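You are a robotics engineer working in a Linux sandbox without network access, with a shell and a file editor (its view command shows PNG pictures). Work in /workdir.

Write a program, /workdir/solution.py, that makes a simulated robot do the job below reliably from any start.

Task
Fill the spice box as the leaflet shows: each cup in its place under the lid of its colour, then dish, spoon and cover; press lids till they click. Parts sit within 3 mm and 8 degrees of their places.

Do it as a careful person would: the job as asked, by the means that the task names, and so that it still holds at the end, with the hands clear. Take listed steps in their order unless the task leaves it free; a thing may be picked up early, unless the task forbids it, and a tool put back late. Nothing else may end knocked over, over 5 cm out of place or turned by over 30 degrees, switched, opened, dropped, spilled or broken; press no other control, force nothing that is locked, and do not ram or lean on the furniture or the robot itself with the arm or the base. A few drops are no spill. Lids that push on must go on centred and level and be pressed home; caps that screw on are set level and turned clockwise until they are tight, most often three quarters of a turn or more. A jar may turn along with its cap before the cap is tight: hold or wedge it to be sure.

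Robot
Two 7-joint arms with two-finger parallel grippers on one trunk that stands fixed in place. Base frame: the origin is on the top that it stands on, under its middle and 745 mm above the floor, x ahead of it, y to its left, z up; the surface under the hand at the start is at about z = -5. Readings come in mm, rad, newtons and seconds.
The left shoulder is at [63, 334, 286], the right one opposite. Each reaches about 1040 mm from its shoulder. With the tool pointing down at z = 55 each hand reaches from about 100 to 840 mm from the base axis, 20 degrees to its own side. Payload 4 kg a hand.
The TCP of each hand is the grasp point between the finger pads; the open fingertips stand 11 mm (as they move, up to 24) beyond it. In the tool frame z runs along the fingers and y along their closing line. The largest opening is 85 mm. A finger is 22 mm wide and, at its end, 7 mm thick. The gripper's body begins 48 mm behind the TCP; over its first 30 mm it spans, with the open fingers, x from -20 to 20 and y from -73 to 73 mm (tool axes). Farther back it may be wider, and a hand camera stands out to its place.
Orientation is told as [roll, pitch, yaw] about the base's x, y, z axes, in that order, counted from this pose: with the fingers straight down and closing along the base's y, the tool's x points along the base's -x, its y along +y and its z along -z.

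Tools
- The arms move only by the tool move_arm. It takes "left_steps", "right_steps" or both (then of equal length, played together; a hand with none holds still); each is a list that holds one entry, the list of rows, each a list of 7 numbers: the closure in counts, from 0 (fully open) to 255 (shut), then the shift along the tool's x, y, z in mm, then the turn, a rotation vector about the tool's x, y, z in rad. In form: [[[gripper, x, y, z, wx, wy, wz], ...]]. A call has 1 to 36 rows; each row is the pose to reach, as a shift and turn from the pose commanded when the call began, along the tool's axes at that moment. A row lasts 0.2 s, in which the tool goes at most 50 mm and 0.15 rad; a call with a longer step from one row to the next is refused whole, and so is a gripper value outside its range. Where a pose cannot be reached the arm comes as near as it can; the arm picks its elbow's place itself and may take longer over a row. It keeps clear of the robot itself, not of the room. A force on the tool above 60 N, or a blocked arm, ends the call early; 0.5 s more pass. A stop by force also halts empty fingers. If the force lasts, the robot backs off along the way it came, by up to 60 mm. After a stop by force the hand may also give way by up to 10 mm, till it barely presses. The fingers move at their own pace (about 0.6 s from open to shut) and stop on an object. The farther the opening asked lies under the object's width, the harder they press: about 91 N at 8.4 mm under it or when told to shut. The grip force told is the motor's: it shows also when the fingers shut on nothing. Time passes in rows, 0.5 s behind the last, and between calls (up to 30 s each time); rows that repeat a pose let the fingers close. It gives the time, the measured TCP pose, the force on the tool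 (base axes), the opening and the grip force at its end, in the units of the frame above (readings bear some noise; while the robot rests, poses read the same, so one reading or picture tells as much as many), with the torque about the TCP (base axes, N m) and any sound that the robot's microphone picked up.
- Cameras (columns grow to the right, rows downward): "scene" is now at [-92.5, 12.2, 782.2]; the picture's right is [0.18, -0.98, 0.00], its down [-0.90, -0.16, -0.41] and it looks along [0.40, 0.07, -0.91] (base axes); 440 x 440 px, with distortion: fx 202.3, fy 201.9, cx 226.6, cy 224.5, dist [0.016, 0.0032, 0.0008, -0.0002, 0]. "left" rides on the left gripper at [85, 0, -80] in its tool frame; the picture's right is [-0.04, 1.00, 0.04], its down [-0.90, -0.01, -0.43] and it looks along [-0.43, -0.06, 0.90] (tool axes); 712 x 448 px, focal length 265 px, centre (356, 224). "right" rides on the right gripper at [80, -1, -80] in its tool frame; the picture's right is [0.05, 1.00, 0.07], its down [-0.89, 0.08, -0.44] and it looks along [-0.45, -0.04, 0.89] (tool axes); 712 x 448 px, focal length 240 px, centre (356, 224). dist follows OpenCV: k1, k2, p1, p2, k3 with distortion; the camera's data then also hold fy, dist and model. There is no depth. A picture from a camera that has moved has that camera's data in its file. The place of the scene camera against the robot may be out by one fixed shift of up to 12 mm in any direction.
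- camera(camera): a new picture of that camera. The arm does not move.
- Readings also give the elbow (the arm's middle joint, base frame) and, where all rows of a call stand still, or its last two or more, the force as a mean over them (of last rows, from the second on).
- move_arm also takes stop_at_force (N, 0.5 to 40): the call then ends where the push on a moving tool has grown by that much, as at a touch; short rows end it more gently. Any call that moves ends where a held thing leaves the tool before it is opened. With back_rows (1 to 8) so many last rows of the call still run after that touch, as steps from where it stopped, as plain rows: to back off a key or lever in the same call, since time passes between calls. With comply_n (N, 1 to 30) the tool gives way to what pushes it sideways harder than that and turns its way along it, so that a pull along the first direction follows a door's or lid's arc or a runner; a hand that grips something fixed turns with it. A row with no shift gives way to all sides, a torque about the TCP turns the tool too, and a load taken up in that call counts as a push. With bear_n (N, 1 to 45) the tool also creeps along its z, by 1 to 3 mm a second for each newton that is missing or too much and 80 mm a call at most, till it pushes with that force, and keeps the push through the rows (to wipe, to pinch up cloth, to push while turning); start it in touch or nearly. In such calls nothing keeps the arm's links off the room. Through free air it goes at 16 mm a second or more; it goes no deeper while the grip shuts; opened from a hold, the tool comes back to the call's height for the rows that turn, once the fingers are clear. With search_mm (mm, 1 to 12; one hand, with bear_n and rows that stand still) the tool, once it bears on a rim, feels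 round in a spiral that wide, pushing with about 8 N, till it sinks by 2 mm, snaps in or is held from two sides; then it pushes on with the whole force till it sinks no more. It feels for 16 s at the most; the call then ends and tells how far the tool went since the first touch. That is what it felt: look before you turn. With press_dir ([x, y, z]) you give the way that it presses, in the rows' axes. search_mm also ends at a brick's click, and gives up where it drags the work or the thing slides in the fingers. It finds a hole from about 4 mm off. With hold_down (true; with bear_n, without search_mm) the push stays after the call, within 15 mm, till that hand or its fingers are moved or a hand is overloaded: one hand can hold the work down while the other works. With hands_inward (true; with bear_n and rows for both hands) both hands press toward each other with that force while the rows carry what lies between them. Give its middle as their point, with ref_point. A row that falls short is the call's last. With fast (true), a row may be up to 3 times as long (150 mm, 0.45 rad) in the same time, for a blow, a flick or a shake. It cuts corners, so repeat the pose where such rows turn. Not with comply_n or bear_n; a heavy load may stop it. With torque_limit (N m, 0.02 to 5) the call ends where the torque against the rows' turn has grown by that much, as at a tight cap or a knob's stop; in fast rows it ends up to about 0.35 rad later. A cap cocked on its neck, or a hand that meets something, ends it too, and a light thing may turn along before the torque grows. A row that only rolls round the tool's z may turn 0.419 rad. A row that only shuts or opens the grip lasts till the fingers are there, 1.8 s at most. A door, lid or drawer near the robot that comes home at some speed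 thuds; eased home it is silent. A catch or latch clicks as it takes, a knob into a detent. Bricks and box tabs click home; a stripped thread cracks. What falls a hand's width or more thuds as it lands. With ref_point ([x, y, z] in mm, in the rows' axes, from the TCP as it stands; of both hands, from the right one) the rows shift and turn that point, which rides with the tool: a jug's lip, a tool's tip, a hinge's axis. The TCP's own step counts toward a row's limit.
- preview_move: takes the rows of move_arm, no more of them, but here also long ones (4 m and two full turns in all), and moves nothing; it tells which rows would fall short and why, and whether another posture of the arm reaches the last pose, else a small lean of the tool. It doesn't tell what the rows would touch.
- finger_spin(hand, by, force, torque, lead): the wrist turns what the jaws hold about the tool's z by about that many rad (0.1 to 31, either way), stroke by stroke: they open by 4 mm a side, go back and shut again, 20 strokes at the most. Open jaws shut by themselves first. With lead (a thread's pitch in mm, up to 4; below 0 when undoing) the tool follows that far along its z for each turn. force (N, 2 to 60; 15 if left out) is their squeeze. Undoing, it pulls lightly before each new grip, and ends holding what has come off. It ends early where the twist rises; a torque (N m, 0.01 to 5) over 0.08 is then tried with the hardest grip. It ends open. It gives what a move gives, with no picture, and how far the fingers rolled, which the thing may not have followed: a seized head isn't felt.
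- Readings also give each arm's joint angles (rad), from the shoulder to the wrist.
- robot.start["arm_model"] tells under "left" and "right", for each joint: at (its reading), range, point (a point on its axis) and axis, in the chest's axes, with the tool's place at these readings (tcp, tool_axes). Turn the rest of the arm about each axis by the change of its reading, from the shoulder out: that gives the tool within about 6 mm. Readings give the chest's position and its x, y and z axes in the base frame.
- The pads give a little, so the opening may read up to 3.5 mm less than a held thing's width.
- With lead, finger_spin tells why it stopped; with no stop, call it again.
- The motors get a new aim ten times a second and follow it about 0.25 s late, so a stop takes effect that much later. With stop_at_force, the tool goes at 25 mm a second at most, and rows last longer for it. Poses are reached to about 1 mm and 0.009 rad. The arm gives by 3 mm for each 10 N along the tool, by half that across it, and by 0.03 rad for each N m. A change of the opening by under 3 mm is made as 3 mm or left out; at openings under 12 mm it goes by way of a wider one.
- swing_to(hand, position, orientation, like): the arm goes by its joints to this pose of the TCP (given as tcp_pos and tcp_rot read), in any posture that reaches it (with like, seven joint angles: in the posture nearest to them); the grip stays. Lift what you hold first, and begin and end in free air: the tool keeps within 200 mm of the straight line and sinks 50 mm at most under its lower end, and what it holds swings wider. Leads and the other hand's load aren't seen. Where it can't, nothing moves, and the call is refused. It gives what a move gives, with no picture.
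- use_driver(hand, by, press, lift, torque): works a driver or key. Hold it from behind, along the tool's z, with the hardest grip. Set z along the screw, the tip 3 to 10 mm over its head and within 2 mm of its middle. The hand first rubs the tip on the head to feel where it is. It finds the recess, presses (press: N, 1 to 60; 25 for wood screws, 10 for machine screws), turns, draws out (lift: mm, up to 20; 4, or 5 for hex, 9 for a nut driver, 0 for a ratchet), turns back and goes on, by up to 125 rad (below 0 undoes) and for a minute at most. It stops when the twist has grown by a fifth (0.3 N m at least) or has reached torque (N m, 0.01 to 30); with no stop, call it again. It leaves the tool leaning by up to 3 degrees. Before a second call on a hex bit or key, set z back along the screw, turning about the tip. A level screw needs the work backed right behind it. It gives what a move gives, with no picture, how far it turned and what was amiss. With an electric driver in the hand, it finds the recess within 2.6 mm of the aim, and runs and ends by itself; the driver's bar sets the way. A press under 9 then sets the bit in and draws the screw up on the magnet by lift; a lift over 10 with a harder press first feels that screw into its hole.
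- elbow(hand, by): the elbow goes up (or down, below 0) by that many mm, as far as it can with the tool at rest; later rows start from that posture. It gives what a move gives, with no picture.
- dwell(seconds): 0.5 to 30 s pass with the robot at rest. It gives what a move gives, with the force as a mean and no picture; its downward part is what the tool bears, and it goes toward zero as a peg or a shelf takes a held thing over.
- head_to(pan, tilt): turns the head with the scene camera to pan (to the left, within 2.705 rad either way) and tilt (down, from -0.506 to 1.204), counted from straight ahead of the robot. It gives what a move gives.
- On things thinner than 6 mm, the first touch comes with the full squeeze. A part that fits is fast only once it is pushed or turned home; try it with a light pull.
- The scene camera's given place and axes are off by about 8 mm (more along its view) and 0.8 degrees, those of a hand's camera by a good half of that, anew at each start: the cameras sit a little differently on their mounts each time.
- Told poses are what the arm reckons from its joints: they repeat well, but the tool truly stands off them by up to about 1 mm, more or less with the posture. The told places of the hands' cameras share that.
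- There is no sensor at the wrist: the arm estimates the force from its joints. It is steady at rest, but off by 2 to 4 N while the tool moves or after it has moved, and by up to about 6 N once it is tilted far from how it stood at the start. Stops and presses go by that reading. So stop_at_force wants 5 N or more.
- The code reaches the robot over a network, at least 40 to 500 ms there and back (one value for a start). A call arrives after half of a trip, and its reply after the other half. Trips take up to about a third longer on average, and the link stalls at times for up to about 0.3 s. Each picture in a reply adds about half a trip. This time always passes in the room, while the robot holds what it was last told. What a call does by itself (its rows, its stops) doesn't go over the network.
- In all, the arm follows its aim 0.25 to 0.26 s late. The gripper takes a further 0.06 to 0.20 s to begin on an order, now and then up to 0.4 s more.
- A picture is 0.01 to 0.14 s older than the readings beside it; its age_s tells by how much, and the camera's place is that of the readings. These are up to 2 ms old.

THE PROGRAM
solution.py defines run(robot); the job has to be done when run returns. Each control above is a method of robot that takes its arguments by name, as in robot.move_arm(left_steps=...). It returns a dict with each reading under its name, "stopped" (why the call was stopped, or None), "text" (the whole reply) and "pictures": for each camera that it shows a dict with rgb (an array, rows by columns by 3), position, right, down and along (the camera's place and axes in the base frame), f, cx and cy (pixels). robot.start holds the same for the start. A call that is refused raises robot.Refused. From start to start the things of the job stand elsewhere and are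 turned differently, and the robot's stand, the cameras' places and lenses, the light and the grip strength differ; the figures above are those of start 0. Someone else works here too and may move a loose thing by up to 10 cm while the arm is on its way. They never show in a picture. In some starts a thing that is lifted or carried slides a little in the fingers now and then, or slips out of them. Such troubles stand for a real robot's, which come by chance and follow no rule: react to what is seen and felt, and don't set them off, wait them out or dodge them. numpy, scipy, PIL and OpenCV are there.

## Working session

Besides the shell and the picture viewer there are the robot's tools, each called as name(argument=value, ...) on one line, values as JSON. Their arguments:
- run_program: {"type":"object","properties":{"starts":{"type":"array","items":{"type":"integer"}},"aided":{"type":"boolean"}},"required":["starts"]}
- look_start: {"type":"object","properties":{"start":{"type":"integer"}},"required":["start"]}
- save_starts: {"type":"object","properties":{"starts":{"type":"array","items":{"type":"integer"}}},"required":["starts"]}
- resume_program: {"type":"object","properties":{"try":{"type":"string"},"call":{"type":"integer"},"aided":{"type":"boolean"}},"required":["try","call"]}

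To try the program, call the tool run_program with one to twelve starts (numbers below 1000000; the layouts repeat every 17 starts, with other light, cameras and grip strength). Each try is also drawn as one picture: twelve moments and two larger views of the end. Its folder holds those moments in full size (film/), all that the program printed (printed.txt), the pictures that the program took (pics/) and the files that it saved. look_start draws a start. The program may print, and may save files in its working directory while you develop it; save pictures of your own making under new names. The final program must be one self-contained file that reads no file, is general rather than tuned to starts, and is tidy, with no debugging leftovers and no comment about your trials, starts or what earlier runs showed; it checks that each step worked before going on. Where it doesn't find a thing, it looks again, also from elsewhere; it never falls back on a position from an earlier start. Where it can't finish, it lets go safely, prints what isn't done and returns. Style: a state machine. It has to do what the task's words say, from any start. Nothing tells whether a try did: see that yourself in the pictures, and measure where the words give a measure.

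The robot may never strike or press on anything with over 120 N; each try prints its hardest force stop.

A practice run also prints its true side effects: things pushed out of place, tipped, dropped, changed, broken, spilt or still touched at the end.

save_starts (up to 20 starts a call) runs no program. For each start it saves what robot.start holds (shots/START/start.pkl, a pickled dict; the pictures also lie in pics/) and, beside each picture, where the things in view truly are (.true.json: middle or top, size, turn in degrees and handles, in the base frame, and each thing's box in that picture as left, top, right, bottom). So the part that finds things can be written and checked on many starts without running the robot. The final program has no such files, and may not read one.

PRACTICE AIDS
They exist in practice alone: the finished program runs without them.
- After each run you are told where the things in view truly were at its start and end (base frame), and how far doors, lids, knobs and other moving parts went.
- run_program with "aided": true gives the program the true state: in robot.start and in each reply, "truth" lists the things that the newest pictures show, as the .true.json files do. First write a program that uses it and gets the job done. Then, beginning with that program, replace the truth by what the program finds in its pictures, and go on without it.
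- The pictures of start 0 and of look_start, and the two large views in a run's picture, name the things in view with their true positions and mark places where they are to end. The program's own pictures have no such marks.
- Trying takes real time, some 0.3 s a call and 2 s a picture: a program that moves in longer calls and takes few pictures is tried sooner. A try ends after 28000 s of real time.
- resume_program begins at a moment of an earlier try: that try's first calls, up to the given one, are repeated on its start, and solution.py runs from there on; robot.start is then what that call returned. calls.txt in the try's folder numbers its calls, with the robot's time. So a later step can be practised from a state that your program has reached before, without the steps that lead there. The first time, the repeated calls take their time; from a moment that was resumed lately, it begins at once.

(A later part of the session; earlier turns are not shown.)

```bash
cd /workdir && cat src/h_bench.py src/i_pilot.py src/j_plan.py
```

```text
# ---------------------------------------------------------------- what is known

class Bench:
    """What is known of the room, of the set's parts, and of where the leaflet wants them."""

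    def __init__(self, board):
        self.board, self.leaflet = board, None
        self.size = Estimate([1.0], [0.05])
        self.whites = {}
        self.bearings = {}
        self.parts = {}
        self.last_seen = {}
        self.fitted = []
        self.box_lost = False

    @property
    def tin(self):
        return self.parts["tin"]

    @property
    def box_top(self):
        """The part by which the box is seen from above."""
        return self.parts[next((name for name in ("cover", "dish") if name in self.fitted), "tin")]

    @property
    def ceiling(self):
        """The height above which hands and loads travel."""
        return max([self.board.values[2] + 70] + [part.centre[2] + part.TOP for part in self.parts.values()]) + 15

    def solids(self, skip=(), bounded=True):
        frame, far = self.board.frame, 3000
        bounds = [Box(frame, (WORK_ZONE[0], -far, -far), (far, far, far)),
                  Box(frame, (-far, WORK_ZONE[1], -far), (far, far, far)),
                  Box(frame, (-far, -far, -far), (far, -WORK_ZONE[2], far))]
        if self.leaflet is None:
            return bounds + [Box(frame, (-far, -far, -far), (far, far, 90)),
                             Box(frame @ pose((165, 0, 0), turn([0, -0.96, 0])), (0, -280, -300), (335, 320, 0))]
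        sheet, board = np.array(LEAFLET_SIZE) / 2 + 4, self.board.values[4:] / 2
        room = [Box(frame, (-far, -far, -far), (far, far, -BOARD_THICK)), Box(frame, (*-board, -far), (*board, 0)),
                Box(self.leaflet.frame, (*-sheet, -300), (*sheet, 4))]
        return bounds * bounded + room + [solid for name, part in self.parts.items() if name not in skip for solid in part.solids()]

    def steps(self):
        """The names of the parts to be fitted, step by step; within a step their order is free."""
        ring = sorted((c for c in COLOURS if self.bearings.get(c) is not None), key=self.bearings.get)
        middle = [c for c in COLOURS if c not in ring]
        return [[f"{c} cup" for c in middle], [f"{c} cup" for c in ring], [f"{c} lid" for c in middle + ring],
                ["dish"], ["spoon"], ["cover"]]

    def undone(self):
        steps = [[name for name in step if name not in self.fitted] for step in self.steps()]
        return [step for step in steps if step]

    def missing(self):
        return [name for step in self.undone() for name in step if name not in self.parts]

    def slot(self, colour):
        """Where the middle of the rim of that colour's cup belongs."""
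        angle = self.bearings[colour]
        return self.tin.place((0 if angle is None else Tin.RING * heading(angle)) + UP * (Cup.FOOT - Tin.FLOOR))

    def place_of(self, part):
        """The pose in which a part belongs."""
        if isinstance(part, Cup):
            return pose(self.slot(part.colour))
        below, rise = {Lid: (f"{part.colour} cup", Lid.DISC), Dish: ("tin", Dish.FLANGE),
                       Spoon: ("dish", Spoon.FOOT - Dish.FLOOR), Cover: ("dish", Cover.DISC)}[type(part)]
        return pose(self.parts[below].centre + UP * rise * part.scale, turn(UP * self.bearings.get(part.name, 0.0)))

    def aim_for(self, part):
        """Its place; for a cup, moved a little to where the wall and the other cups leave it most room."""
        place = self.place_of(part)
        if not isinstance(part, Cup):
            return place
        shifts = level_grid(pose(), *[np.linspace(-1.2, 1.2, 13)] * 2).reshape(-1, 3)
        others = [self.parts[f"{c} cup"].centre if f"{c} cup" in self.fitted else self.slot(c)
                  for c in COLOURS if c != part.colour]
        spans = np.linalg.norm((place[:3, 3] + shifts[:, None] - [self.tin.centre, *others])[..., :2], axis=2)
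        room = np.minimum((Tin.INNER - Cup.RADIUS) * part.scale - spans[:, 0],
                          spans[:, 1:].min(axis=1) - 2 * Cup.RADIUS * part.scale)
        return shifted(place, shifts[np.argmax(room - 0.3 * np.linalg.norm(shifts, axis=1))])

    def in_place(self, part, limit=PLACE_LIMIT):
        place = self.place_of(part)
        askew = tilt_of(part.frame) if part.ROUND else angle_between(part.frame, place)
        return np.linalg.norm(part.centre - place[:3, 3]) < limit and askew < TURN_LIMIT

    def note(self, view):
        """Tells a view which parts stand in it."""
        view.screens = {name: part.solids()[0] for name, part in self.parts.items()}
        return view

    def forget(self, name):
        self.last_seen[name] = self.parts.pop(name).centre

    def colour_gaps(self, part):
        """How far the part's looks lie from each colour that its kind comes in."""
        seen = {}
        for view in part.views:
            for surface, patch in part.patches(part.local(view.eye)).items():
                seen.setdefault(surface, []).extend(view.colours(part.place(patch[:, :3]), part) / self.whites[view.mount])
        gaps = [tone_gaps(np.median(colours, axis=0), surface) for surface, colours in seen.items() if len(colours) > 15]
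        return np.mean(gaps, axis=0) if gaps else np.full(len(part.COLOURS), 0.3 * bool(seen))

    def credit(self, part, quality):
        """What a sighting is worth: nothing unless it is clear, rests on something, and isn't that of a known part."""
        solids = self.solids(bounded=False) + TRUNK
        core = beads(part.place(circle(0.6 * part.RADIUS, -part.FOOT / 2, 8)[:, :3]), 0)
        gap = clearance(part.beads(), solids) + 1
        rivals = [known for known in self.parts.values()
                  if np.linalg.norm(known.centre - part.centre) < part.RADIUS / 2 and abs(known.RADIUS - part.RADIUS) < 5]
        second = sorted(support(part, [view]) for view in part.views)[-2:][0]
        real = (min(quality, 1.3 * second) >= part.LEAST_SUPPORT and clearance(core, solids) > -3 and gap < 10
                and all(type(known) is not type(part) and support(known, part.views) < quality for known in rivals))
        return real * (quality - 0.02 * max(abs(gap) - 3, 0))

    def standing(self, kind, views, plan, count):
        """Sightings of parts of a kind that stand on a level grid of points, by their edges."""
        solids, plan = self.solids(bounded=False) + TRUNK, plan + UP * kind.FOOT * self.tin.scale
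        hints = [kind(self.size, point, yaw) for _, point, yaw in sightings(kind(self.size), plan_grains(views, plan), plan, 60)
                 if clearance(beads([point - UP * (kind.FOOT - 7)], 0), solids) > -1]
        return [locate(hint, shown) for hint in hints[:count] if (shown := best_views(hint, views))]

    def spots(self, colour, views, plan):
        """Where something of a colour seems to lie on a level grid of points, other than the known things."""
        solids = self.solids(bounded=False) + TRUNK
        return [point for point in colour_spots(colour, views, self.whites, plan[::2, ::2] + UP * 20)
                if clearance(beads([point], 0), solids) > 0][:3]

    def fallen(self, kind, colour, views, plan):
        """Sightings of a part of a kind, however it lies on a level grid of points, by its colour."""
        hints = [kind(self.size, point) for point in (self.spots(colour, views, plan) if kind.FALLS else ())]
        return [seen for hint in hints if (shown := best_views(hint, views, 3, 0.4)) for seen in locate_fallen(hint, shown)]

    def sifted(self, seen):
        """The best of the sightings at each place, after its credit."""
        found = []
        for credit, part in sorted(((self.credit(part, quality), part) for quality, part in seen), key=lambda pair: -pair[0]):
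            if credit > 0 and all(flat_distance(part.middle, other.middle) > 30 for _, other in found):
                found.append((credit, part))
        return found

    def name_them(self, found, wanted):
        """Takes on those of the found parts that look like the wanted colours (indices) of their kind."""
        gaps = np.array([self.colour_gaps(part) for _, part in found])
        worth = ([[quality - 0.15] for quality, _ in found] - 3 * gaps + 2 * gaps.min(axis=1, keepdims=True))[:, wanted]
        for row, column in zip(*linear_sum_assignment(np.maximum(worth, 0), maximize=True)):
            if worth[row, column] > 0:
                part = found[row][1]
                part.colour = part.COLOURS[wanted[column]]
                self.parts[part.name] = part
                self.settle(part)

    def plan_of(self, xs, ys, level=-BOARD_THICK / 2):
        """A level grid over a region of the board's frame."""
        return level_grid(self.board.frame, np.arange(*xs, 2), np.arange(*ys, 2), level)

    def take_stock(self, views, plan, after_fall=False):
        """Looks for the missing parts on a level grid of points."""
        for kind, spare in ((Cover, 3), (Dish, 3), (Spoon, 4), (Cup, 3), (Lid, 3), (Cup, 14), (Lid, 14)):
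            wanted = [i for i, c in enumerate(kind.COLOURS) if kind(self.size, colour=c).name not in self.parts]
            seen = self.standing(kind, [self.note(view) for view in views], plan, spare + len(wanted)) if wanted else []
            for colour in wanted if after_fall and spare < 10 else ():
                seen += self.fallen(kind, colour, views, plan)
            if found := self.sifted(seen):
                self.name_them(found, wanted)

    def confirm(self, part, view):
        """Refits a loose part with a new view; tells whether that shows it about where it was thought to be."""
        quality, trial = locate(part, [view], 6.0)
        gaps = self.colour_gaps(trial)
        if quality < part.LEAST_SUPPORT or gaps[part.COLOURS.index(part.colour)] > gaps.min() + 0.15:
            return False
        moved = np.linalg.norm(np.cross(trial.centre - part.centre, unit(view.eye - part.centre))) > 3
        part.views = [view] + ([] if moved else best_views(part, part.views, 3))
        part.frame = trial.frame
        fit([(part, seen) for seen in part.views], (3, 2, 1.4, 1))
        self.settle(part)
        return True

    def settle(self, part):
        """Refits a part as standing flat on the board or the top, if it seems to and has no edge under it."""
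        insets = [self.board.inset(point) for point in part.beads()[::3, :3]]
        height = self.board.values[2] - BOARD_THICK * (insets[0] < 0) + part.FOOT * part.scale
        if tilt_of(part.frame) < 0.16 and min(insets) * max(insets) > 0 and abs(part.centre[2] - height) < 3.5:
            level = part.at(levelled(part.frame, height))
            level.spread[2:5] = 0.1, 0, 0
            fit([(level, view) for view in part.views], (2, 1.4, 1))
            part.frame = level.frame

    def move_box(self, shift, angle=0.0):
        """Shifts the box with all that is fitted, and turns that round the tin's axis."""
        motion = pose(self.tin.centre + shift, turn(UP * angle)) @ pose(-self.tin.centre)
        for name in ["tin"] + self.fitted:
            self.parts[name].frame = motion @ self.parts[name].frame
        self.bearings = {name: None if way is None else way + angle for name, way in self.bearings.items()}

    def cup_tops(self):
        """What is seen of each cup in the open tin: its lid if it has one, else itself."""
        tops = {self.parts[name].colour: self.parts[name] for name in self.fitted}
        return [] if None in tops else list(tops.values())

    def cup_error(self, top):
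        return (top.centre - self.slot(top.colour)) * [1, 1, 0]

    def follow_ring(self):
        """Turns the places round the tin's axis to where the ring of cups stands."""
        turns = [wrap(bearing(top.centre - self.tin.centre) - self.bearings[top.colour])
                 for top in self.cup_tops() if self.bearings[top.colour] is not None]
        self.bearings = {name: None if way is None else way + np.mean(turns or 0) for name, way in self.bearings.items()}

    def confirm_box(self, view):
        """Refits the box, and the open cups in it, with a new view; tells whether that shows it where it was."""
        top = self.box_top.at(self.box_top.frame)
        top.spread = np.array([5, 5, 0.1, 0, 0, 0])
        fit([(top, view)], (4, 3, 2, 1.4, 1, 1))
        self.box_lost = support(top, [view], 0.15) < 0.25
        if not self.box_lost:
            self.move_box(top.centre - self.box_top.centre)
            for cup in self.cup_tops():
                if isinstance(cup, Cup):
                    refit_level(cup, [view])
        return not self.box_lost

    def find_box(self, views):
        """Looks for the box round where it was, and how the cups in it are turned; tells whether it is found."""
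        top, span = self.box_top, np.arange(-260, 260, 2)
        plan = level_grid(pose(top.centre), span, span)
        for view in views:
            view.screens = {}
        hints = [top.at(pose(point)) for _, point, _ in sightings(top, plan_grains(views, plan), plan, 2)]
        for hint in hints:
            hint.spread[2:5] = 0.1, 0, 0
        quality, found = best_fit(hints, views, (8, 6, 4, 3, 2, 1)) if hints else (0.0, top)
        self.box_lost = quality < top.LEAST_SUPPORT or abs(found.centre[2] - top.centre[2]) > 12
        if self.box_lost:
            return False
        self.move_box(found.centre - top.centre)
        views = [self.note(view) for view in views]
        self.move_box(0.0, max(np.radians(np.arange(-180, 180, 3)), key=lambda angle: self.ring_likeness(angle, views)))
        for cup_top in self.cup_tops():
            refit_level(cup_top, views)
        self.follow_ring()
        return True

    def ring_likeness(self, angle, views):
        """How well the cups' edges and colours are met if the tin has turned by this angle."""
        motion, total = pose(self.tin.centre, turn(UP * angle)) @ pose(-self.tin.centre), -0.05 * abs(angle)
        for top in self.cup_tops():
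            turned = top.at(motion @ top.frame)
            turned.views = views
            total += np.mean([agreement(turned, view, np.zeros((1, 3))) for view in views])
            total -= self.colour_gaps(turned)[COLOURS.index(top.colour)]
        return total


# ---------------------------------------------------------------- getting about

class Pilot:
    """Plans and makes the arms' moves through free air. One arm works while the other waits at its home."""

    def __init__(self, rig, bench):
        self.rig, self.bench = rig, bench

    def solids(self, arm, skip=(), other_at_home=True):
        other = self.rig.other(arm)
        return self.bench.solids(skip) + TRUNK + arm.base + other.rods(other.home if other_at_home else None)

    @staticmethod
    def body(arm, tool, hand):
        """Balls that cover the arm at a pose, from half way up its upper link to the given balls of the hand."""
        upper, fore, wrist = (rod.beads() for rod in arm.links(tool, arm.elbow(tool)))
        return np.concatenate([upper[len(upper) // 2:], fore, wrist, carried(tool, hand)])

    def margin(self, arm, tools, hand, solids):
        return clearance(np.concatenate([self.body(arm, tool, hand) for tool in tools]), solids)

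    def is_clear(self, arm, path, ends, hand, solids):
        """Whether a way keeps in reach and clear of things, or at least does so no worse than these ends of it."""
        return (min(map(arm.slack, path)) >= min(0.0, *map(arm.slack, ends)) - 3
                and self.margin(arm, path, hand, solids) >= min(8.0, self.margin(arm, ends, hand, solids) - 0.5))

    def way_up(self, arm, tool, hand, solids):
        """The corners of a way from a pose to the travelling height; it edges away from the robot if that is near."""
        lift = UP * max(0.0, self.bench.ceiling - carried(tool, hand)[:, 2].min())
        robot = [solid for solid in solids if isinstance(solid, Rod)]
        plain = [tool, shifted(tool, lift)]
        if self.margin(arm, plain, hand, robot) > 45:
            return plain
        ways = [[tool, shifted(tool, share * lift), shifted(tool, lift + 80 * heading(angle))]
                for share in (1, 0.6, 0) for angle in np.arange(8) * np.pi / 4]
        ways.sort(key=lambda way: -self.margin(arm, way[-1:], hand, robot))
        return next((way for way in ways if self.is_clear(arm, through(way, 15), [tool], hand, solids)), plain)

    def route(self, arm, goal):
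        """A clear way to a pose: straight if it is near, else up, round the arm's base and down; or None."""
        hand, solids = np.concatenate([arm.hand_beads(arm.opening), arm.load]), self.solids(arm, other_at_home=False)
        step = CARRY_STEP if len(arm.load) else ROW_STEP
        ends = [arm.aim, goal]
        if np.linalg.norm(goal[:3, 3] - arm.aim[:3, 3]) < 80 and angle_between(*ends) < 0.3:
            path = straight(*ends, step / 2)
            if self.is_clear(arm, path, ends, hand, solids):
                return path
        up, down = (self.way_up(arm, tool, hand, solids) for tool in ends)
        a, b = arm.to_polar(up[-1]), arm.to_polar(down[-1])
        a[5] += 2 * np.pi * np.round((arm.winding - a[5]) / (2 * np.pi))
        for higher, outward in ((0, 0), (60, 0), (40, 120), (40, -120), (160, 0), (160, 150), (160, -150)):
            bulge = np.array([0, outward, higher, 0, 0, 0])
            across = paced(lambda t: arm.from_polar(a + t * (b - a) + np.sin(np.pi * t) * bulge), step)
            if self.is_clear(arm, across, [up[-1], down[-1]], hand, solids):
                return through(up, step)[:-1] + across[:-1] + through(down[::-1], step)
        return None

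    def move(self, arm, goal, then=()):
        """Goes to a pose if there is a way to it and on through the poses in then; tells whether it got there."""
        path = self.route(arm, goal)
        if path is None or not arm.can_follow(path + through([goal, *then])):
            return False
        arrived = arm.follow(path + [goal])
        if self.rig.readings["stopped"]:
            raise Setback(f"the {arm.side} arm was stopped on its way: {self.rig.readings['stopped']}")
        arm.trim()
        return arrived

    def untwist(self, arm):
        """Folds an arm, where it is or else at home, and straightens its joints; tells whether it could."""
        here = arm.folded(arm.to_polar(arm.aim)[0])
        clear = self.margin(arm, [here], arm.hand_beads(arm.opening), self.solids(arm, other_at_home=False)) > 50
        folded = (clear and self.move(arm, here)) or self.move(arm, arm.home)
        if folded:
            arm.straighten()
        return folded

    def travel(self, arm, goal, then=()):
        """Like move, with the other arm sent home first, and untwisting where the joints near their ends."""
        other = self.rig.other(arm)
        if not self.park(other):
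            raise Setback(f"the {other.side} arm finds no way home")
        if arm.twist > 1.3 and not len(arm.load):
            self.untwist(arm)
        return self.move(arm, goal, then) or (arm.twist > 0.5 and self.untwist(arm) and self.move(arm, goal, then))

    def rise(self, arm):
        """Lifts the hand, with what it holds, straight up to where it can travel."""
        lowest = carried(arm.pose, np.concatenate([arm.hand_beads(arm.opening), arm.load]))[:, 2].min()
        if lowest < self.bench.ceiling:
            arm.go(shifted(arm.aim, UP * (self.bench.ceiling - lowest + arm.pose[2, 3] - arm.aim[2, 3])), 12)
            arm.trim()

    @staticmethod
    def is_home(arm):
        return np.linalg.norm(arm.pose[:3, 3] - arm.home[:3, 3]) < 15

    def park(self, arm):
        """Takes an arm home, with its elbow out of the other's way; tells whether it got there."""
        if not self.is_home(arm) and (self.move(arm, arm.home) or (self.untwist(arm) and self.move(arm, arm.home))):
            arm.straighten()
        return self.is_home(arm)

    def choose_home(self, arm):
        """A folded pose that is clear of the room and leaves the board to the other arm."""
        solids, hand = self.bench.solids() + TRUNK, arm.hand_beads(FULL_OPENING)
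        middle = self.bench.board.frame[:3, 3]

        def worth(tool):
            return (4 * min(self.margin(arm, [tool], hand, solids), 60) + min(flat_distance(tool[:3, 3], middle), 520)
                    + min(flat_distance(tool[:3, 3], self.rig.other(arm).shoulder), 880)
                    - 40 * abs(arm.to_polar(tool)[0]))

        arm.home = max(map(arm.folded, np.arange(-1.6, 1.7, 0.1)), key=worth)

    def vantages(self, arm, target, distance, direction=-UP, roll=None):
        """Reachable poses from which a hand's camera looks at a point, each with its cost."""
        gaze, now = arm.camera[:3, :3] @ unit([0, -0.18, 1]), arm.to_polar(arm.aim)[5] if roll is None else roll
        for side, lean in itertools.product(np.arange(0, 2 * np.pi, np.pi / 12), (0, 0.3, -0.3, 0.6)):
            axes = pointing_down(side, lean)
            tool = pose(target - axes @ (distance * gaze + arm.camera[:3, 3]), axes)
            ease = arm.ease(tool)
            if ease > 5:
                askew = np.arccos(np.clip(axes @ gaze @ direction, -1, 1))
                yield askew + abs(lean) + 0.15 * abs(arm.to_polar(tool)[5] - now) + 3 / ease, tool

    def look_at(self, target, distance, direction=-UP, arms=None, roll=None):
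        """A hand's view of a point, or None if neither hand gets one."""
        options = [(cost + flat_distance(target, arm.shoulder) / 600, arm, tool) for arm in arms or self.rig.arms
                   for cost, tool in self.vantages(arm, target, distance, direction, roll)]
        for _, arm, tool in sorted(options, key=lambda option: option[0]):
            if self.margin(arm, [tool], arm.hand_beads(FULL_OPENING), self.solids(arm)) > 15:
                arm.opening = FULL_OPENING
                if self.travel(arm, tool):
                    return self.bench.note(arm.look())
        return None


# ---------------------------------------------------------------- planning a transfer

Stance = namedtuple("Stance", "cost tool drop", defaults=[0.0])
Transfer = namedtuple("Transfer", "part arm grip pick put drop fitting cost")


def cheapest(options):
    return min(options, key=lambda option: option.cost, default=None)


def backed_off(tool, by):
    """A pose drawn back as nearly upward as the planes of the pads allow."""
    return shifted(tool, by * unit(UP - tool[:3, 1] * tool[2, 1]))


def aligned(frame, part):
    """The part's pose; for a round one, turned about its axis to lie nearest to the given frame."""
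    return pose(part.centre, turn_between(frame[:3, 2], part.frame[:3, 2]) @ frame[:3, :3]) if part.ROUND else part.frame


class Planner:
    """Chooses the arm, the grip and the poses for moving a part: to its place, or else to a free spot on the way."""

    def __init__(self, pilot):
        self.pilot, self.bench, self.arms = pilot, pilot.bench, pilot.rig.arms
        self.failed = []

    def overlook(self, tool, part):
        """The pose from which the hand sees both what it holds and where it will set that down."""
        return shifted(tool, UP * (self.bench.ceiling - part.beads()[:, 2].min()) - 30 * heading(bearing(tool[:3, 0])))

    def stances(self, arm, part, grip, putting):
        """The clear poses, cheapest first, in which an arm takes or leaves a part that stands like this one."""
        axes = part.frame[:3, :3]
        spins = [turn(UP * (bearing(axes[2]) + k * np.pi / 12)) for k in range(24)] if part.ROUND else [np.eye(3)]
        tools = [pose(part.centre, spin @ axes if putting else axes @ spin) @ grip.tool for spin in spins]
        tools = [tool for tool in tools if tool[2, 2] < -0.45 and abs(tool[2, 1]) < 0.45 and arm.slack(tool) > 0]
        if not tools:
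            return []
        solids = self.pilot.solids(arm, skip=[part.name])
        solids = [s for s in solids if not isinstance(s, Drum) or s.distance(part.centre) < 220]
        screens = [known.solids()[0] for name, known in self.bench.parts.items() if name != part.name]
        hand = arm.hand_beads(grip.release if putting else grip.opening)
        rim = part.place(circle(part.RADIUS, 0, 16)[:, :3])
        drops = range(0, 18, 2) if putting and grip.for_fitting and isinstance(part, Cup) else [0]
        found = []
        for tool in tools:
            above = self.overlook(tool, part) if putting else backed_off(tool, HOVER)
            ease = min(arm.ease(tool), arm.ease(above))
            room = self.pilot.margin(arm, [above], hand, solids) if ease > 0 else 0
            for drop in drops if room > 4 else ():
                lowest = backed_off(tool, drop + (0.5 if drop else 3))
                margin = self.pilot.margin(arm, [lowest, backed_off(lowest, 20)], hand, solids)
                if margin >= 1:
                    cost = grip.risk + 3 / min(margin, 12) + 20 / room + 15 / (ease + 5) + 0.1 * drop + 2 * abs(tool[2, 1])
                    cost += 0.2 * abs(arm.to_polar(tool)[5]) + 3 * hidden(rim, apply(above, arm.camera[:3, 3]), screens).mean()
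                    cost += 3 * sum(flat_distance(tool[:3, 3], bad[:3, 3]) < 20 and angle_between(tool, bad) < 0.5
                                    for bad in self.failed)
                    found.append(Stance(cost, tool, drop))
                    break
        return sorted(found, key=lambda stance: stance.cost)

    def transfers(self, part, picks, goal, fitting, extra_cost=0.0):
        """The ways to bring a part, from one of these picks, to stand like goal."""
        for (arm, grip), takes in picks.items():
            puts = self.stances(arm, goal, grip, True) if takes else []
            for take, put in itertools.product(takes[:10], puts[:10]):
                roll = abs(arm.to_polar(take.tool)[5] - arm.to_polar(put.tool)[5])
                cost = take.cost + put.cost + (0.15 + np.hypot(*put.tool[:2, 2])) * roll + 0.7 * self.pilot.is_home(arm)
                yield Transfer(part, arm, grip, take.tool, put.tool, put.drop, fitting, cost + extra_cost)

    def free_spots(self, part):
        """Points of the board or the top before it, well clear of all else; those on the part's way to the tin first."""
        board, solids = self.bench.board, self.bench.solids([part.name]) + TRUNK
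        reach = np.ptp(part.at(pose()).beads()[:, 0]) / 2 + 15 * part.is_toppled
        space = np.concatenate([circle(r, 4, 24)[:, :3] for r in np.arange(reach + 25, 0, -16)])
        shunned = [part.centre] + [bad[:3, 3] for bad in self.failed]
        spots = []
        for point in level_grid(board.frame, np.arange(-300, 130, 25), np.arange(-500, 501, 25)).reshape(-1, 3):
            inset = board.inset(point)
            point = point - UP * BOARD_THICK * (inset < 0)
            if (abs(inset) > reach + 8 and all(flat_distance(point, other) > 50 for other in shunned)
                    and clearance(beads(space + point, 3), solids) > 0):
                spots.append(point)
        return sorted(spots, key=lambda spot: flat_distance(spot, part.centre) + flat_distance(spot, self.bench.tin.centre))

    def picks(self, part, fitting):
        return {(arm, grip): self.stances(arm, part, grip, False)
                for arm in self.arms for grip in part.grips() if grip.for_fitting or not fitting}

    def to_place(self, part, picks):
        return cheapest(self.transfers(part, picks, part.at(self.bench.place_of(part)), True))

    def to_free_spot(self, part, picks):
        """A transfer to a spot where a hand can take the part, righting it on the way if need be.

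        If the part is due, it must be possible to fit it from there, and the cost of that is counted in.
        """
        upright = levelled(part.frame, 0)[:3, :3]
        tilted = [turn([0, sign * tilt, 0]) for tilt in part.TILTS for sign in (1, -1)]
        spots = self.free_spots(part) if any(picks.values()) else []
        for spot in spots[:10] + spots[10:160:3]:
            relay = cheapest(transfer for axes in (tilted if part.is_toppled else [upright])
                             for transfer in self.transfers(part, picks, part.resting(spot, axes), False, 8 * tilt_of(axes)))
            there = part.resting(spot, upright)
            next_picks = self.picks(there, True) if relay else {}
            if part.name not in self.bench.undone()[0] and any(next_picks.values()):
                return relay
            if any(next_picks.values()) and (onward := self.to_place(there, next_picks)):
                return relay._replace(cost=relay.cost + onward.cost)
        return None

    def plan(self, part):
        """The next transfer that gets a part nearer to being fitted, or None."""
        direct = self.to_place(part, self.picks(part, True))
        if direct and direct.cost < PLAIN_COST:
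            return direct
        return cheapest(filter(None, [direct, self.to_free_spot(part, self.picks(part, False))]))

    def nudge(self, part):
        """A way to take hold of a fitted part where it stands, or None."""
        return cheapest(Transfer(part, arm, grip, takes[0].tool, None, 0, True, takes[0].cost)
                        for (arm, grip), takes in self.picks(part, True).items() if takes)

    def make_room(self, part):
        """A transfer that takes a loose neighbour away from a part, or None."""
        for name, other in self.bench.parts.items():
            if name not in ["tin", part.name] + self.bench.fitted and clearance(part.beads(), other.solids()) < 40:
                transfer = self.to_free_spot(other, self.picks(other, False))
                if transfer:
                    return transfer
        return None
```

```bash
cd /workdir && cat src/e_find.py src/g_arm.py
```

```text
# ---------------------------------------------------------------- finding things

def find_board(view):
    """The light rectangle of the board on the darker top, and how clear it is."""
    cell, band = 6.0, 3
    xs, ys = np.arange(-150, 900, cell), np.arange(-1000, 1000, cell)
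    half_x, half_y = (int(size / 2 / cell) for size in BOARD_SIZE[::-1])
    tone = np.log(view.smooth.mean(axis=2) + 10)
    best = (-1.0, None)
    for facing in np.radians(np.arange(-80, 81, 2)):
        points = level_grid(pose(rotation=turn(UP * facing)), xs, ys)
        pixels, shown = view.sees(points)
        plan = cv2.blur(sample(tone, pixels), (3, 3))
        total = 0
        for axis, half, length in ((1, half_x, half_y), (0, half_y, half_x)):
            rise = np.clip(np.roll(plan, -band, axis) - np.roll(plan, band, axis), -0.3, 0.3) / 0.3
            rise *= np.roll(shown, -band, axis) & np.roll(shown, band, axis)
            rise = cv2.blur(rise, (1, 2 * length) if axis else (2 * length, 1))
            total = total + (np.roll(rise, half, axis) - np.roll(rise, -half, axis)) * (0.3 if axis else 0.2)
        total *= np.linalg.norm(points, axis=2) < 750
        at = np.unravel_index(np.argmax(total), total.shape)
        if total[at] > best[0]:
            best = (float(total[at]), Board(*points[at][:2], facing))
    fit([(best[1], view)], (24, 20, 16, 12, 8, 6))
    return best[1], best[0]


def best_fit(trials, views, reaches):
    """Fits each of these shapes; gives the one that the views bear out best, after its support."""
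    for shape in trials:
        fit([(shape, view) for view in views], reaches)
    return max(((support(shape, views, 0.1), shape) for shape in trials), key=lambda pair: pair[0])


def refine_board(board, height, views):
    """The board as the hands' views show it: first its long edges are tried further in and out, then each end."""
    for ahead, aside, longer in ((1, 0, 0), (0, 0.5, 1), (0, -0.5, 1)):
        trials = [Board(*apply(board.frame, (by * ahead, by * aside, 0))[:2], board.values[3], height,
                        board.values[5] + by * longer) for by in (-44, -22, 0, 22, 44)]
        _, board = best_fit(trials, views, (18, 12, 7, 3))
    return board


def find_leaflet(board, views):
    """The sheet that stands behind the board."""
    trials = [Leaflet(apply(board.frame, (board.values[4] / 2 + 22, aside, 0)), board.values[3])
              for aside in range(-156, 157, 12)]
    return best_fit(trials, views, (14, 10, 6, 4, 2))


def seat_camera(pads, view):
    """Corrects a hand camera's mount till the open finger pads lie where its picture shows them."""
    mount = view.mount
    shifts = np.array(list(itertools.product(np.arange(-15, 16, 1.0), np.arange(-15, 16, 1.5), np.arange(-26, 27, 2.0))))
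    local = [apply(inverse(view.told) @ view.tool, pads.edges[:, :3] + step * pads.edges[:, 3:6]) - shifts[:, None]
             for step in (0, 0.2)]
    pixels, ahead = (points[..., :2] / points[..., 2:] * view.focal + view.centre for points in local)
    angles = 2 * np.arctan2(*(ahead - pixels).T[::-1]).T
    seen = sample(view.grain, pixels)
    results = []
    for shift in shifts[np.argsort(np.sum(seen[..., 0] * np.cos(angles) + seen[..., 1] * np.sin(angles), axis=1))[:15]]:
        mount.values[:] = (*shift, 0, 0, 0)
        fit([(pads, view)], (1.5, 1.2, 0.8, 0.6, 0.6), [mount])
        results.append((Edges(pads, view, 0.5).support, tuple(mount.values)))
    quality, mount.values[:] = max(results)
    return quality


def stencil(part, yaw, cell, shape):
    """What grain shows round a part that is seen from above, on a grid that wraps round the part's origin."""
    curve = np.concatenate(part.curves(UP * 1e5))
    curve = curve[np.abs(curve[:, 2]) < 8]
    cells = np.round(curve[:, :3] @ turn(UP * yaw).T * part.scale / cell).astype(int)
    angles = 2 * (np.arctan2(curve[:, 4], curve[:, 3]) + yaw) + np.pi
    kernel = np.zeros((*shape, 2), np.float32)
    np.add.at(kernel, (cells[:, 1] + shape[0] // 2, cells[:, 0] + shape[1] // 2),
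              np.column_stack([np.cos(angles), np.sin(angles)]) / len(curve))
    return fft.ifftshift(cv2.GaussianBlur(kernel, (0, 0), (1 + part.RADIUS / 30) / cell), axes=(0, 1))


def plan_grains(views, plan):
    """The spectrum of each view's grain on a level grid of points, where it looks down on that steeply enough."""
    fields = []
    for view in views:
        pixels, shown = view.sees(plan)
        steep = np.linalg.norm(plan - view.eye, axis=2) < 2.1 * (view.eye[2] - plan[..., 2])
        fields.append(fft.rfft2(grain(sample(view.smooth, pixels)) * (shown & steep)[..., None], axes=(0, 1)))
    return fields


def sightings(part, fields, plan, count):
    """Where the grains show something like the part, best first: (score, point, bearing)."""
    cell = np.linalg.norm(plan[0, 1] - plan[0, 0])
    yaws = np.zeros(1) if part.ROUND else np.arange(0, 2 * np.pi, np.pi / 20)
    scores = np.zeros((len(yaws), *plan.shape[:2]), np.float32)
    for score, yaw in zip(scores, yaws):
        kernel = fft.rfft2(stencil(part, yaw, cell, score.shape), axes=(0, 1)).conj()
        for field in fields:
            match = fft.irfft2(field[..., 0] * kernel[..., 0] + field[..., 1] * kernel[..., 1], score.shape)
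            score += np.maximum(match, 0) * match * match
    best, yaw = scores.max(axis=0), yaws[scores.argmax(axis=0)] + bearing(plan[0, 1] - plan[0, 0])
    peaks = map(tuple, np.argwhere((best == maximum_filter(best, int(24 / cell))) & (best > 0)))
    return [(best[at], plan[at], yaw[at]) for at in sorted(peaks, key=lambda at: -best[at])[:count]]


def best_views(part, views, count=4, least_share=0.55):
    """The views that show most of the part from nearest by."""
    rated = []
    for view in views:
        share = view.sees(part.place(part.outline(view)[:, :3]), part)[1].mean()
        sight = view.eye - part.centre
        if share >= least_share and sight[2] > 0.45 * np.linalg.norm(sight):
            rated.append((sight @ sight / sight[2] / share, view))
    return [view for _, view in sorted(rated, key=lambda pair: pair[0])[:count]]


def agreement(part, view, shifts):
    """How well a view's grain runs along a part's outline, for each of these shifts of the part."""
    curve = part.outline(view)[::2]
    points = part.place(curve[:, :3])
    pixels, shown = view.sees(points, part)
    angles = 2 * np.arctan2(*(view.project(part.place(curve[:, :3] + 0.2 * curve[:, 3:6])) - pixels)[shown].T[::-1])
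    seen = sample(view.grain, view.project(points[shown] + shifts[:, None]))
    return -np.sum(seen[..., 0] * np.cos(angles) + seen[..., 1] * np.sin(angles), axis=1) / len(curve)


def tilted(tilts, count):
    """Axes that are tilted by these angles toward so many sides."""
    return [turn(tilt * heading(k * 2 * np.pi / count)) for tilt in tilts for k in range(count)]


def best_shifts(guesses, views, reach, count):
    """The likeliest of these guesses at a part, each shifted within reach to where the views agree with it most."""
    shifts = np.array(list(itertools.product(np.linspace(-reach, reach, 9), repeat=3)))
    scores = np.array([sum(agreement(guess, view, shifts) for view in views) for guess in guesses])
    return [guesses[i].at(shifted(guesses[i].frame, shifts[scores[i].argmax()]))
            for i in np.argsort(-scores.max(axis=1))[:count]]


def locate(part, views, reach=10.0):
    """The part as the views show it, within reach of where it is thought to be and maybe tilted, after its support."""
    leaning = [part.at(pose(part.centre, tilt @ part.axes)) for tilt in tilted([0.26], 8)]
    trials = best_shifts([part], views, reach, 1) + best_shifts(leaning, views, reach, 1)
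    quality, found = best_fit(trials, views, (4, 3, 2, 1.4, 1))
    found.views = views
    return quality, found


def locate_fallen(part, views):
    """The likeliest ways in which a part may lie round its centre, each also end over end, after their support."""
    def lying(middle, axes):
        return part.at(pose(middle + axes[:, 2] * part.FOOT / 2 * part.scale, axes))

    trials = best_shifts([lying(part.centre, axes) for axes in tilted(part.FALLS, 16)], views, 16, 4)
    for trial in trials[:]:
        fit([(trial, view) for view in views], (6, 5, 4, 3, 2))
        trials.append(lying(trial.place(-UP * part.FOOT / 2), trial.frame[:3, :3] * [1, -1, -1]))
    return [locate(trial.at(trial.frame), views, 2.0) for trial in trials]


def colour_spots(colour, views, whites, plan):
    """The points of a level grid at which the views show a patch of a colour, about as large as a lid; best first."""
    cell, total, count = np.linalg.norm(plan[0, 1] - plan[0, 0]), 0.0, 1.0
    for view in views:
        pixels, shown = view.sees(plan)
        gaps = tone_gaps(sample(view.smooth, pixels) / whites[view.mount], "lid")
        likeness = np.exp(-(gaps[..., colour] / 0.25) ** 2) * (gaps.argmin(axis=2) == colour)
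        inner, outer = (cv2.GaussianBlur(likeness, (0, 0), size / cell) for size in (12, 36))
        total, count = total + np.maximum(inner - 1.3 * outer, 0) * shown, count + shown
    score = total / count
    peaks = (score == maximum_filter(score, int(40 / cell))) & (score > 0.03)
    return plan[peaks][np.argsort(-score[peaks])]


def refit_level(part, views):
    """Refits where a part stands that is known to stand level at its height; tells whether the views bear it out."""
    trial = part.at(part.frame)
    trial.spread[2:5] = 0
    fit([(trial, view) for view in views], (3, 2, 1.4, 1, 1))
    seen = support(trial, views, 0.4) >= 0.8 * part.LEAST_SUPPORT
    if seen:
        part.frame = trial.frame
    return seen


def fit_hold(hold, view):
    """Fits how a part sits in the fingers, trying further off if it is not plainly where it was; gives the support."""
    quality, best = best_fit([Hold(hold.part, hold.grip)], [view], (4, 3, 2, 1.4, 1, 0.7))
    if quality < 0.5:
        slides = itertools.product((-6, 0, 6), (0, 5), (-0.3, -0.15, 0, 0.15, 0.3))
        slid_quality, slid = best_fit([Hold(hold.part, hold.grip, slide) for slide in slides], [view], (4, 3, 2, 1.4, 1, 0.7))
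        if slid_quality > quality + 0.08:
            quality, best = slid_quality, slid
    hold.values[:] = best.values
    return quality


def gauge_tin(board, size, views):
    """The tin, roughly; sets the scale of the set by its rim."""
    trials = []
    for scale in np.arange(0.88, 1.13, 0.02):
        size.values[0] = scale
        plan = level_grid(board.frame, np.arange(-240, 260, 2), np.arange(-400, 400, 2), Tin.FOOT * scale)
        trials += [(score, scale, point) for score, point, _ in sightings(Tin(size), plan_grains(views, plan), plan, 1)]
    _, size.values[0], point = max(trials, key=lambda trial: trial[0])
    return Tin(size, point)


def tone_gaps(colours, surface):
    """How far colours, as shares of the paper's white, lie from each of COLOURS on a kind of surface."""
    gaps = np.log(colours[..., None, :] + 0.15) - np.log(np.array(TONES[surface]) / 100 + 0.15)
    return np.linalg.norm(gaps - 0.75 * gaps.mean(axis=-1, keepdims=True), axis=-1)


def paper_white(leaflet, views):
    """The colour of the leaflet's paper in these views, or None if they don't show it."""
    grid = level_grid(leaflet.frame, np.arange(-200, 200, 10), np.arange(-140, 140, 10))
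    whites = [np.percentile(seen, 75, axis=0) for seen in (view.colours(grid) for view in views) if len(seen) > 150]
    return np.median(whites, axis=0) if whites else None


def read_ring(leaflet, view, white):
    """From the drawing of the lids, if it is clear: each colour's bearing from the reader's right (None: middle)."""
    patch = np.concatenate([circle(radius, 0, 16)[:, :3] for radius in (5, 7)])
    best = (0.27, {})
    for dx, dy, phase in itertools.product(np.arange(-8, 9), np.arange(-8, 9), np.radians(np.arange(0, 60, 1.5))):
        bearings = [None, *(phase + np.arange(6) * np.pi / 3)]
        places = np.array([UP * 0, *map(heading, bearings[1:])]) * DRAWN_RING
        points = (places[:, None] + patch) * [1, DRAWN_SQUASH, 0] + [DRAWN_LIDS[0] + dx, DRAWN_LIDS[1] + dy, 0]
        gaps = tone_gaps(sample(view.smooth, view.project(leaflet.place(points))) / white, "print").mean(axis=1)
        slots, colours = linear_sum_assignment(gaps)
        if gaps[slots, colours].mean() < best[0]:
            best = (gaps[slots, colours].mean(), {COLOURS[c]: bearings[slot] for slot, c in zip(slots, colours)})
    return best[1]


def read_spoon(leaflet, view, white):
    """From the drawing of the spoon, if it is clear: its bearing from the reader's right."""
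    sheet = level_grid(pose((*DRAWN_SPOON, 0)), np.arange(-42, 42, 0.5), np.arange(-32, 30, 0.5))
    pixels, shown = view.sees(leaflet.place(sheet))
    red, green, blue = np.log(sample(view.smooth, pixels) / white + 0.04).transpose(2, 0, 1)
    brass = sheet[shown & (green - blue > 0.2) & (red - green < 1.2 * (green - blue))][:, :2] / [1, DRAWN_SQUASH]
    if len(brass) < 200:
        return {}
    axis = np.linalg.eigh(np.cov(brass.T))[1][:, 1]
    along = brass @ axis
    return {"spoon": bearing(axis * np.sign(np.median(along) - np.percentile(along, [2, 98]).mean()))}


# ---------------------------------------------------------------- the robot

class Setback(Exception):
    """A step did not work; the job can go on from a fresh look."""


def paced(pose_at, step):
    """Poses along a way (pose_at takes 0 to 1), one a row, with a gentle start and end."""
    probes = [pose_at(t) for t in np.linspace(0, 1, 9)]
    count = max(1, int(np.ceil(8 * max(
        max(np.linalg.norm(b[:3, 3] - a[:3, 3]) / step, angle_between(a, b) / ROW_TURN)
        for a, b in zip(probes, probes[1:])))))
    return [pose_at(t) for t in np.append((np.arange(count) + 0.5) / count, 1.0)]


def straight(a, b, step=ROW_STEP):
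    rotvec = turn_of(a[:3, :3].T @ b[:3, :3])
    return paced(lambda t: pose(a[:3, 3] + t * (b[:3, 3] - a[:3, 3]), a[:3, :3] @ turn(t * rotvec)), step)


def through(corners, step=ROW_STEP):
    return [tool for a, b in zip(corners, corners[1:]) for tool in straight(a, b, step)]


class Arm:
    """One arm: where it can go, what it reads, and its plain moves."""

    def __init__(self, rig, side):
        self.rig, self.side = rig, side
        model = rig.readings["arm_model"][side]
        joints = np.array(model["point"] + [model["tcp"]]) + rig.readings["chest position"]
        self.shoulder = np.append(joints[0, :2], joints[1, 2])
        self.upper, self.fore, self.hand = np.linalg.norm(np.diff(joints[1::2], axis=0), axis=1)
        self.base = [Rod(self.shoulder * [1, 1, 0], self.shoulder, 50), Rod(self.shoulder - UP * 20, self.shoulder, 68)]
        self.senses = np.sign([model["axis"][0][2], -np.dot(model["axis"][6], self.pose[:3, 2])])
        self.aim = self.pose
        self.opening = FULL_OPENING
        self.mount = Estimate(np.zeros(6), [4, 4, 8, 0.006, 0.006, 0.006])
        self.told_camera = inverse(self.pose) @ View(rig.readings["pictures"][side], self.mount).told
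        self.home = self.pose
        self.load = np.zeros((0, 4))

    def read(self, name):
        return self.rig.readings[f"{self.side}_{name}"]

    @property
    def pose(self):
        return pose(self.read("tcp_pos"), Rotation.from_euler("xyz", self.read("tcp_rot")).as_matrix() @ TOOL_AT_ZERO)

    @property
    def camera(self):
        """The camera's pose in the tool's frame."""
        return self.told_camera @ pose(self.mount.values[:3], turn(self.mount.values[3:]))

    @property
    def winding(self):
        """How far the last joint has rolled the hand, counted like the roll of to_polar."""
        return self.read("joint angles")[6] * self.senses[1]

    @property
    def twist(self):
        """How far the first and the third joint have crept round against each other."""
        return abs(self.read("joint angles")[2])

    def folded(self, azimuth):
        """A pose in which the upper arm stands about upright."""
        return self.from_polar([azimuth, 290, HOME_HEIGHT, 0, 0, 0])

    def wrist(self, tool):
        return tool[:3, 3] - self.hand * tool[:3, 2]

    def elbow(self, tool):
        span = self.wrist(tool) - self.shoulder
        length, way = np.linalg.norm(span), unit(span)
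        along = (self.upper ** 2 - self.fore ** 2 + length ** 2) / (2 * length)
        return self.shoulder + along * way + np.sqrt(max(self.upper ** 2 - along ** 2, 0)) * unit(UP - way * way[2])

    def slack(self, tool):
        """How far a pose lies inside the arm's reach, in about mm."""
        wrist = self.wrist(tool)
        length = np.linalg.norm(wrist - self.shoulder)
        bend = np.arccos(np.clip(unit(wrist - self.elbow(tool)) @ tool[:3, 2], -1, 1))
        return min(length - 256, self.upper + self.fore - 10 - length, flat_distance(wrist, self.shoulder) - 170,
                   200 * (1.93 - bend))

    def ease(self, tool):
        """The slack, with that of the first and the last joint; below 0 the pose is not to be used."""
        azimuth, *_, roll = self.to_polar(tool)
        return min(self.slack(tool), 200 * (2.7 - abs(roll)), 200 * (2.8 - abs(azimuth)))

    def to_polar(self, tool):
        """A pose as the arm sees it: the wrist's bearing and distance, the height, two leans and the roll."""
        span = self.wrist(tool) - self.shoulder
        local = turn(-UP * bearing(span)) @ tool[:3, :3]
        lean = turn_between(-UP, local[:, 2])
        return np.array([bearing(span), np.hypot(*span[:2]), tool[2, 3], *turn_of(lean)[:2],
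                         bearing(lean.T @ local[:, 0])])

    def from_polar(self, polar):
        azimuth, radius, height, lean_x, lean_y, roll = polar
        axes = turn(UP * azimuth) @ turn([lean_x, lean_y, 0]) @ pointing_down(roll)
        place = self.shoulder + radius * heading(azimuth) + self.hand * axes[:, 2]
        return pose([place[0], place[1], height], axes)

    def links(self, tool, elbow):
        wrist = self.wrist(tool)
        return [Rod(self.shoulder, elbow, 66), Rod(elbow, wrist, 54), Rod(wrist, apply(tool, [0, 0, -140]), 48)]

    def rods(self, tool=None):
        """The whole arm as rods: as it stands, or as it would at a pose."""
        tool, elbow = (self.pose, self.read("elbow")) if tool is None else (tool, self.elbow(tool))
        hand = [((0, 42, -90), (0, 42, 0), 32), ((0, -42, -90), (0, -42, 0), 32), ((62, 0, -150), (75, 0, -105), 45)]
        return self.base + self.links(tool, elbow) + [Rod(apply(tool, a), apply(tool, b), r) for a, b, r in hand]

    def hand_beads(self, opening):
        return np.concatenate([beads(*piece) for piece in hand_pieces(opening, self.camera[:3, 3])])

    def rows(self, path):
        """The poses as rows for move_arm, with turns that run on past half a circle."""
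        closure = int(round(255 * (1 - np.clip(self.opening / FULL_OPENING, 0, 1))))
        rows, last = [], np.zeros(3)
        for tool in path:
            step = inverse(self.aim) @ tool
            short = turn_of(step[:3, :3])
            last = min((short, short - 2 * np.pi * unit(short)), key=lambda rotvec: np.linalg.norm(rotvec - last))
            rows.append([closure, *step[:3, 3].tolist(), *last.tolist()])
        return rows

    def can_follow(self, path):
        """Whether the robot itself finds the way within its reach."""
        picked = [path[i] for i in np.unique(np.linspace(0, len(path) - 1, MOST_ROWS).round().astype(int))]
        try:
            reply = self.rig.robot.preview_move(**{f"{self.side}_steps": [self.rows(picked)]})
        except self.rig.robot.Refused:
            return False
        return not any("fall short" in key for key in reply)

    def follow(self, path, **options):
        """Moves through the poses, one a row, and tells whether the hand got to the end."""
        while path:
            rows = list(itertools.takewhile(lambda row: np.linalg.norm(row[4:]) < 2.0, self.rows(path[:MOST_ROWS])))
            reply = self.rig.call("move_arm", **{f"{self.side}_steps": [rows]}, **options)
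            self.aim, path = path[len(rows) - 1], path[len(rows):]
            if reply["stopped"] or any("out of reach" in key for key in reply):
                self.trim()
                return False
        return True

    def go(self, goal, step=ROW_STEP, **options):
        return self.follow(straight(self.aim, goal, step), **options)

    def trim(self):
        """Takes the measured pose for the commanded one, so that the next move makes up the difference."""
        measured = self.pose
        self.aim = measured if angle_between(measured, self.aim) > 0.015 else pose(measured[:3, 3], self.aim[:3, :3])

    def set_opening(self, opening):
        self.opening = opening
        self.follow([self.aim] * 2)
        return self.read("width")

    def straighten(self):
        """In a folded pose: raises the elbow and takes the twist out of the joints, while the hand stays."""
        if np.linalg.norm(self.read("elbow") - self.elbow(self.pose)) > 30:
            self.rig.call("elbow", hand=self.side, by=100.0)
        if self.twist > 0.5:
            like = [float(self.to_polar(self.aim)[0] * self.senses[0]), 0.0, 0.0, 1.8, 0.0, 1.3, 0.0]
            angles = Rotation.from_matrix(self.aim[:3, :3] @ TOOL_AT_ZERO).as_euler("xyz").tolist()
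            self.rig.call("swing_to", hand=self.side, position=self.aim[:3, 3].tolist(), orientation=angles, like=like)
            self.trim()

    def look(self, picture=None):
        view = View(picture or self.rig.picture(self.side), self.mount, self.pose)
        for points, _ in hand_pieces(self.read("width"), self.camera[:3, 3])[:-3]:
            view.hide_solid(apply(view.tool, points))
        view.hide_rods(TRUNK + self.rods()[:3] + self.rig.other(self).rods())
        return view


class Rig:
    """The robot with its newest readings."""

    def __init__(self, robot):
        self.robot, self.readings = robot, robot.start
        self.arms = [Arm(self, side) for side in HANDS]
        self.head_mount = Estimate(np.zeros(6), [10, 10, 15, 0.015, 0.015, 0.015])
        self.sounds = ""

    def call(self, control, **arguments):
        self.readings = getattr(self.robot, control)(**arguments)
        self.sounds += str(self.readings.get("heard") or "")
        return self.readings

    def heard_click(self):
        return "snap" in self.sounds or "click" in self.sounds

    def other(self, arm):
        return self.arms[1 - self.arms.index(arm)]

    def picture(self, camera):
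        return self.robot.camera(camera=camera)["pictures"][camera]

    def look(self, picture=None):
        view = View(picture or self.picture("scene"), self.head_mount)
        view.hide_rods(TRUNK[:-1] + self.arms[0].rods() + self.arms[1].rods())
        return view
```

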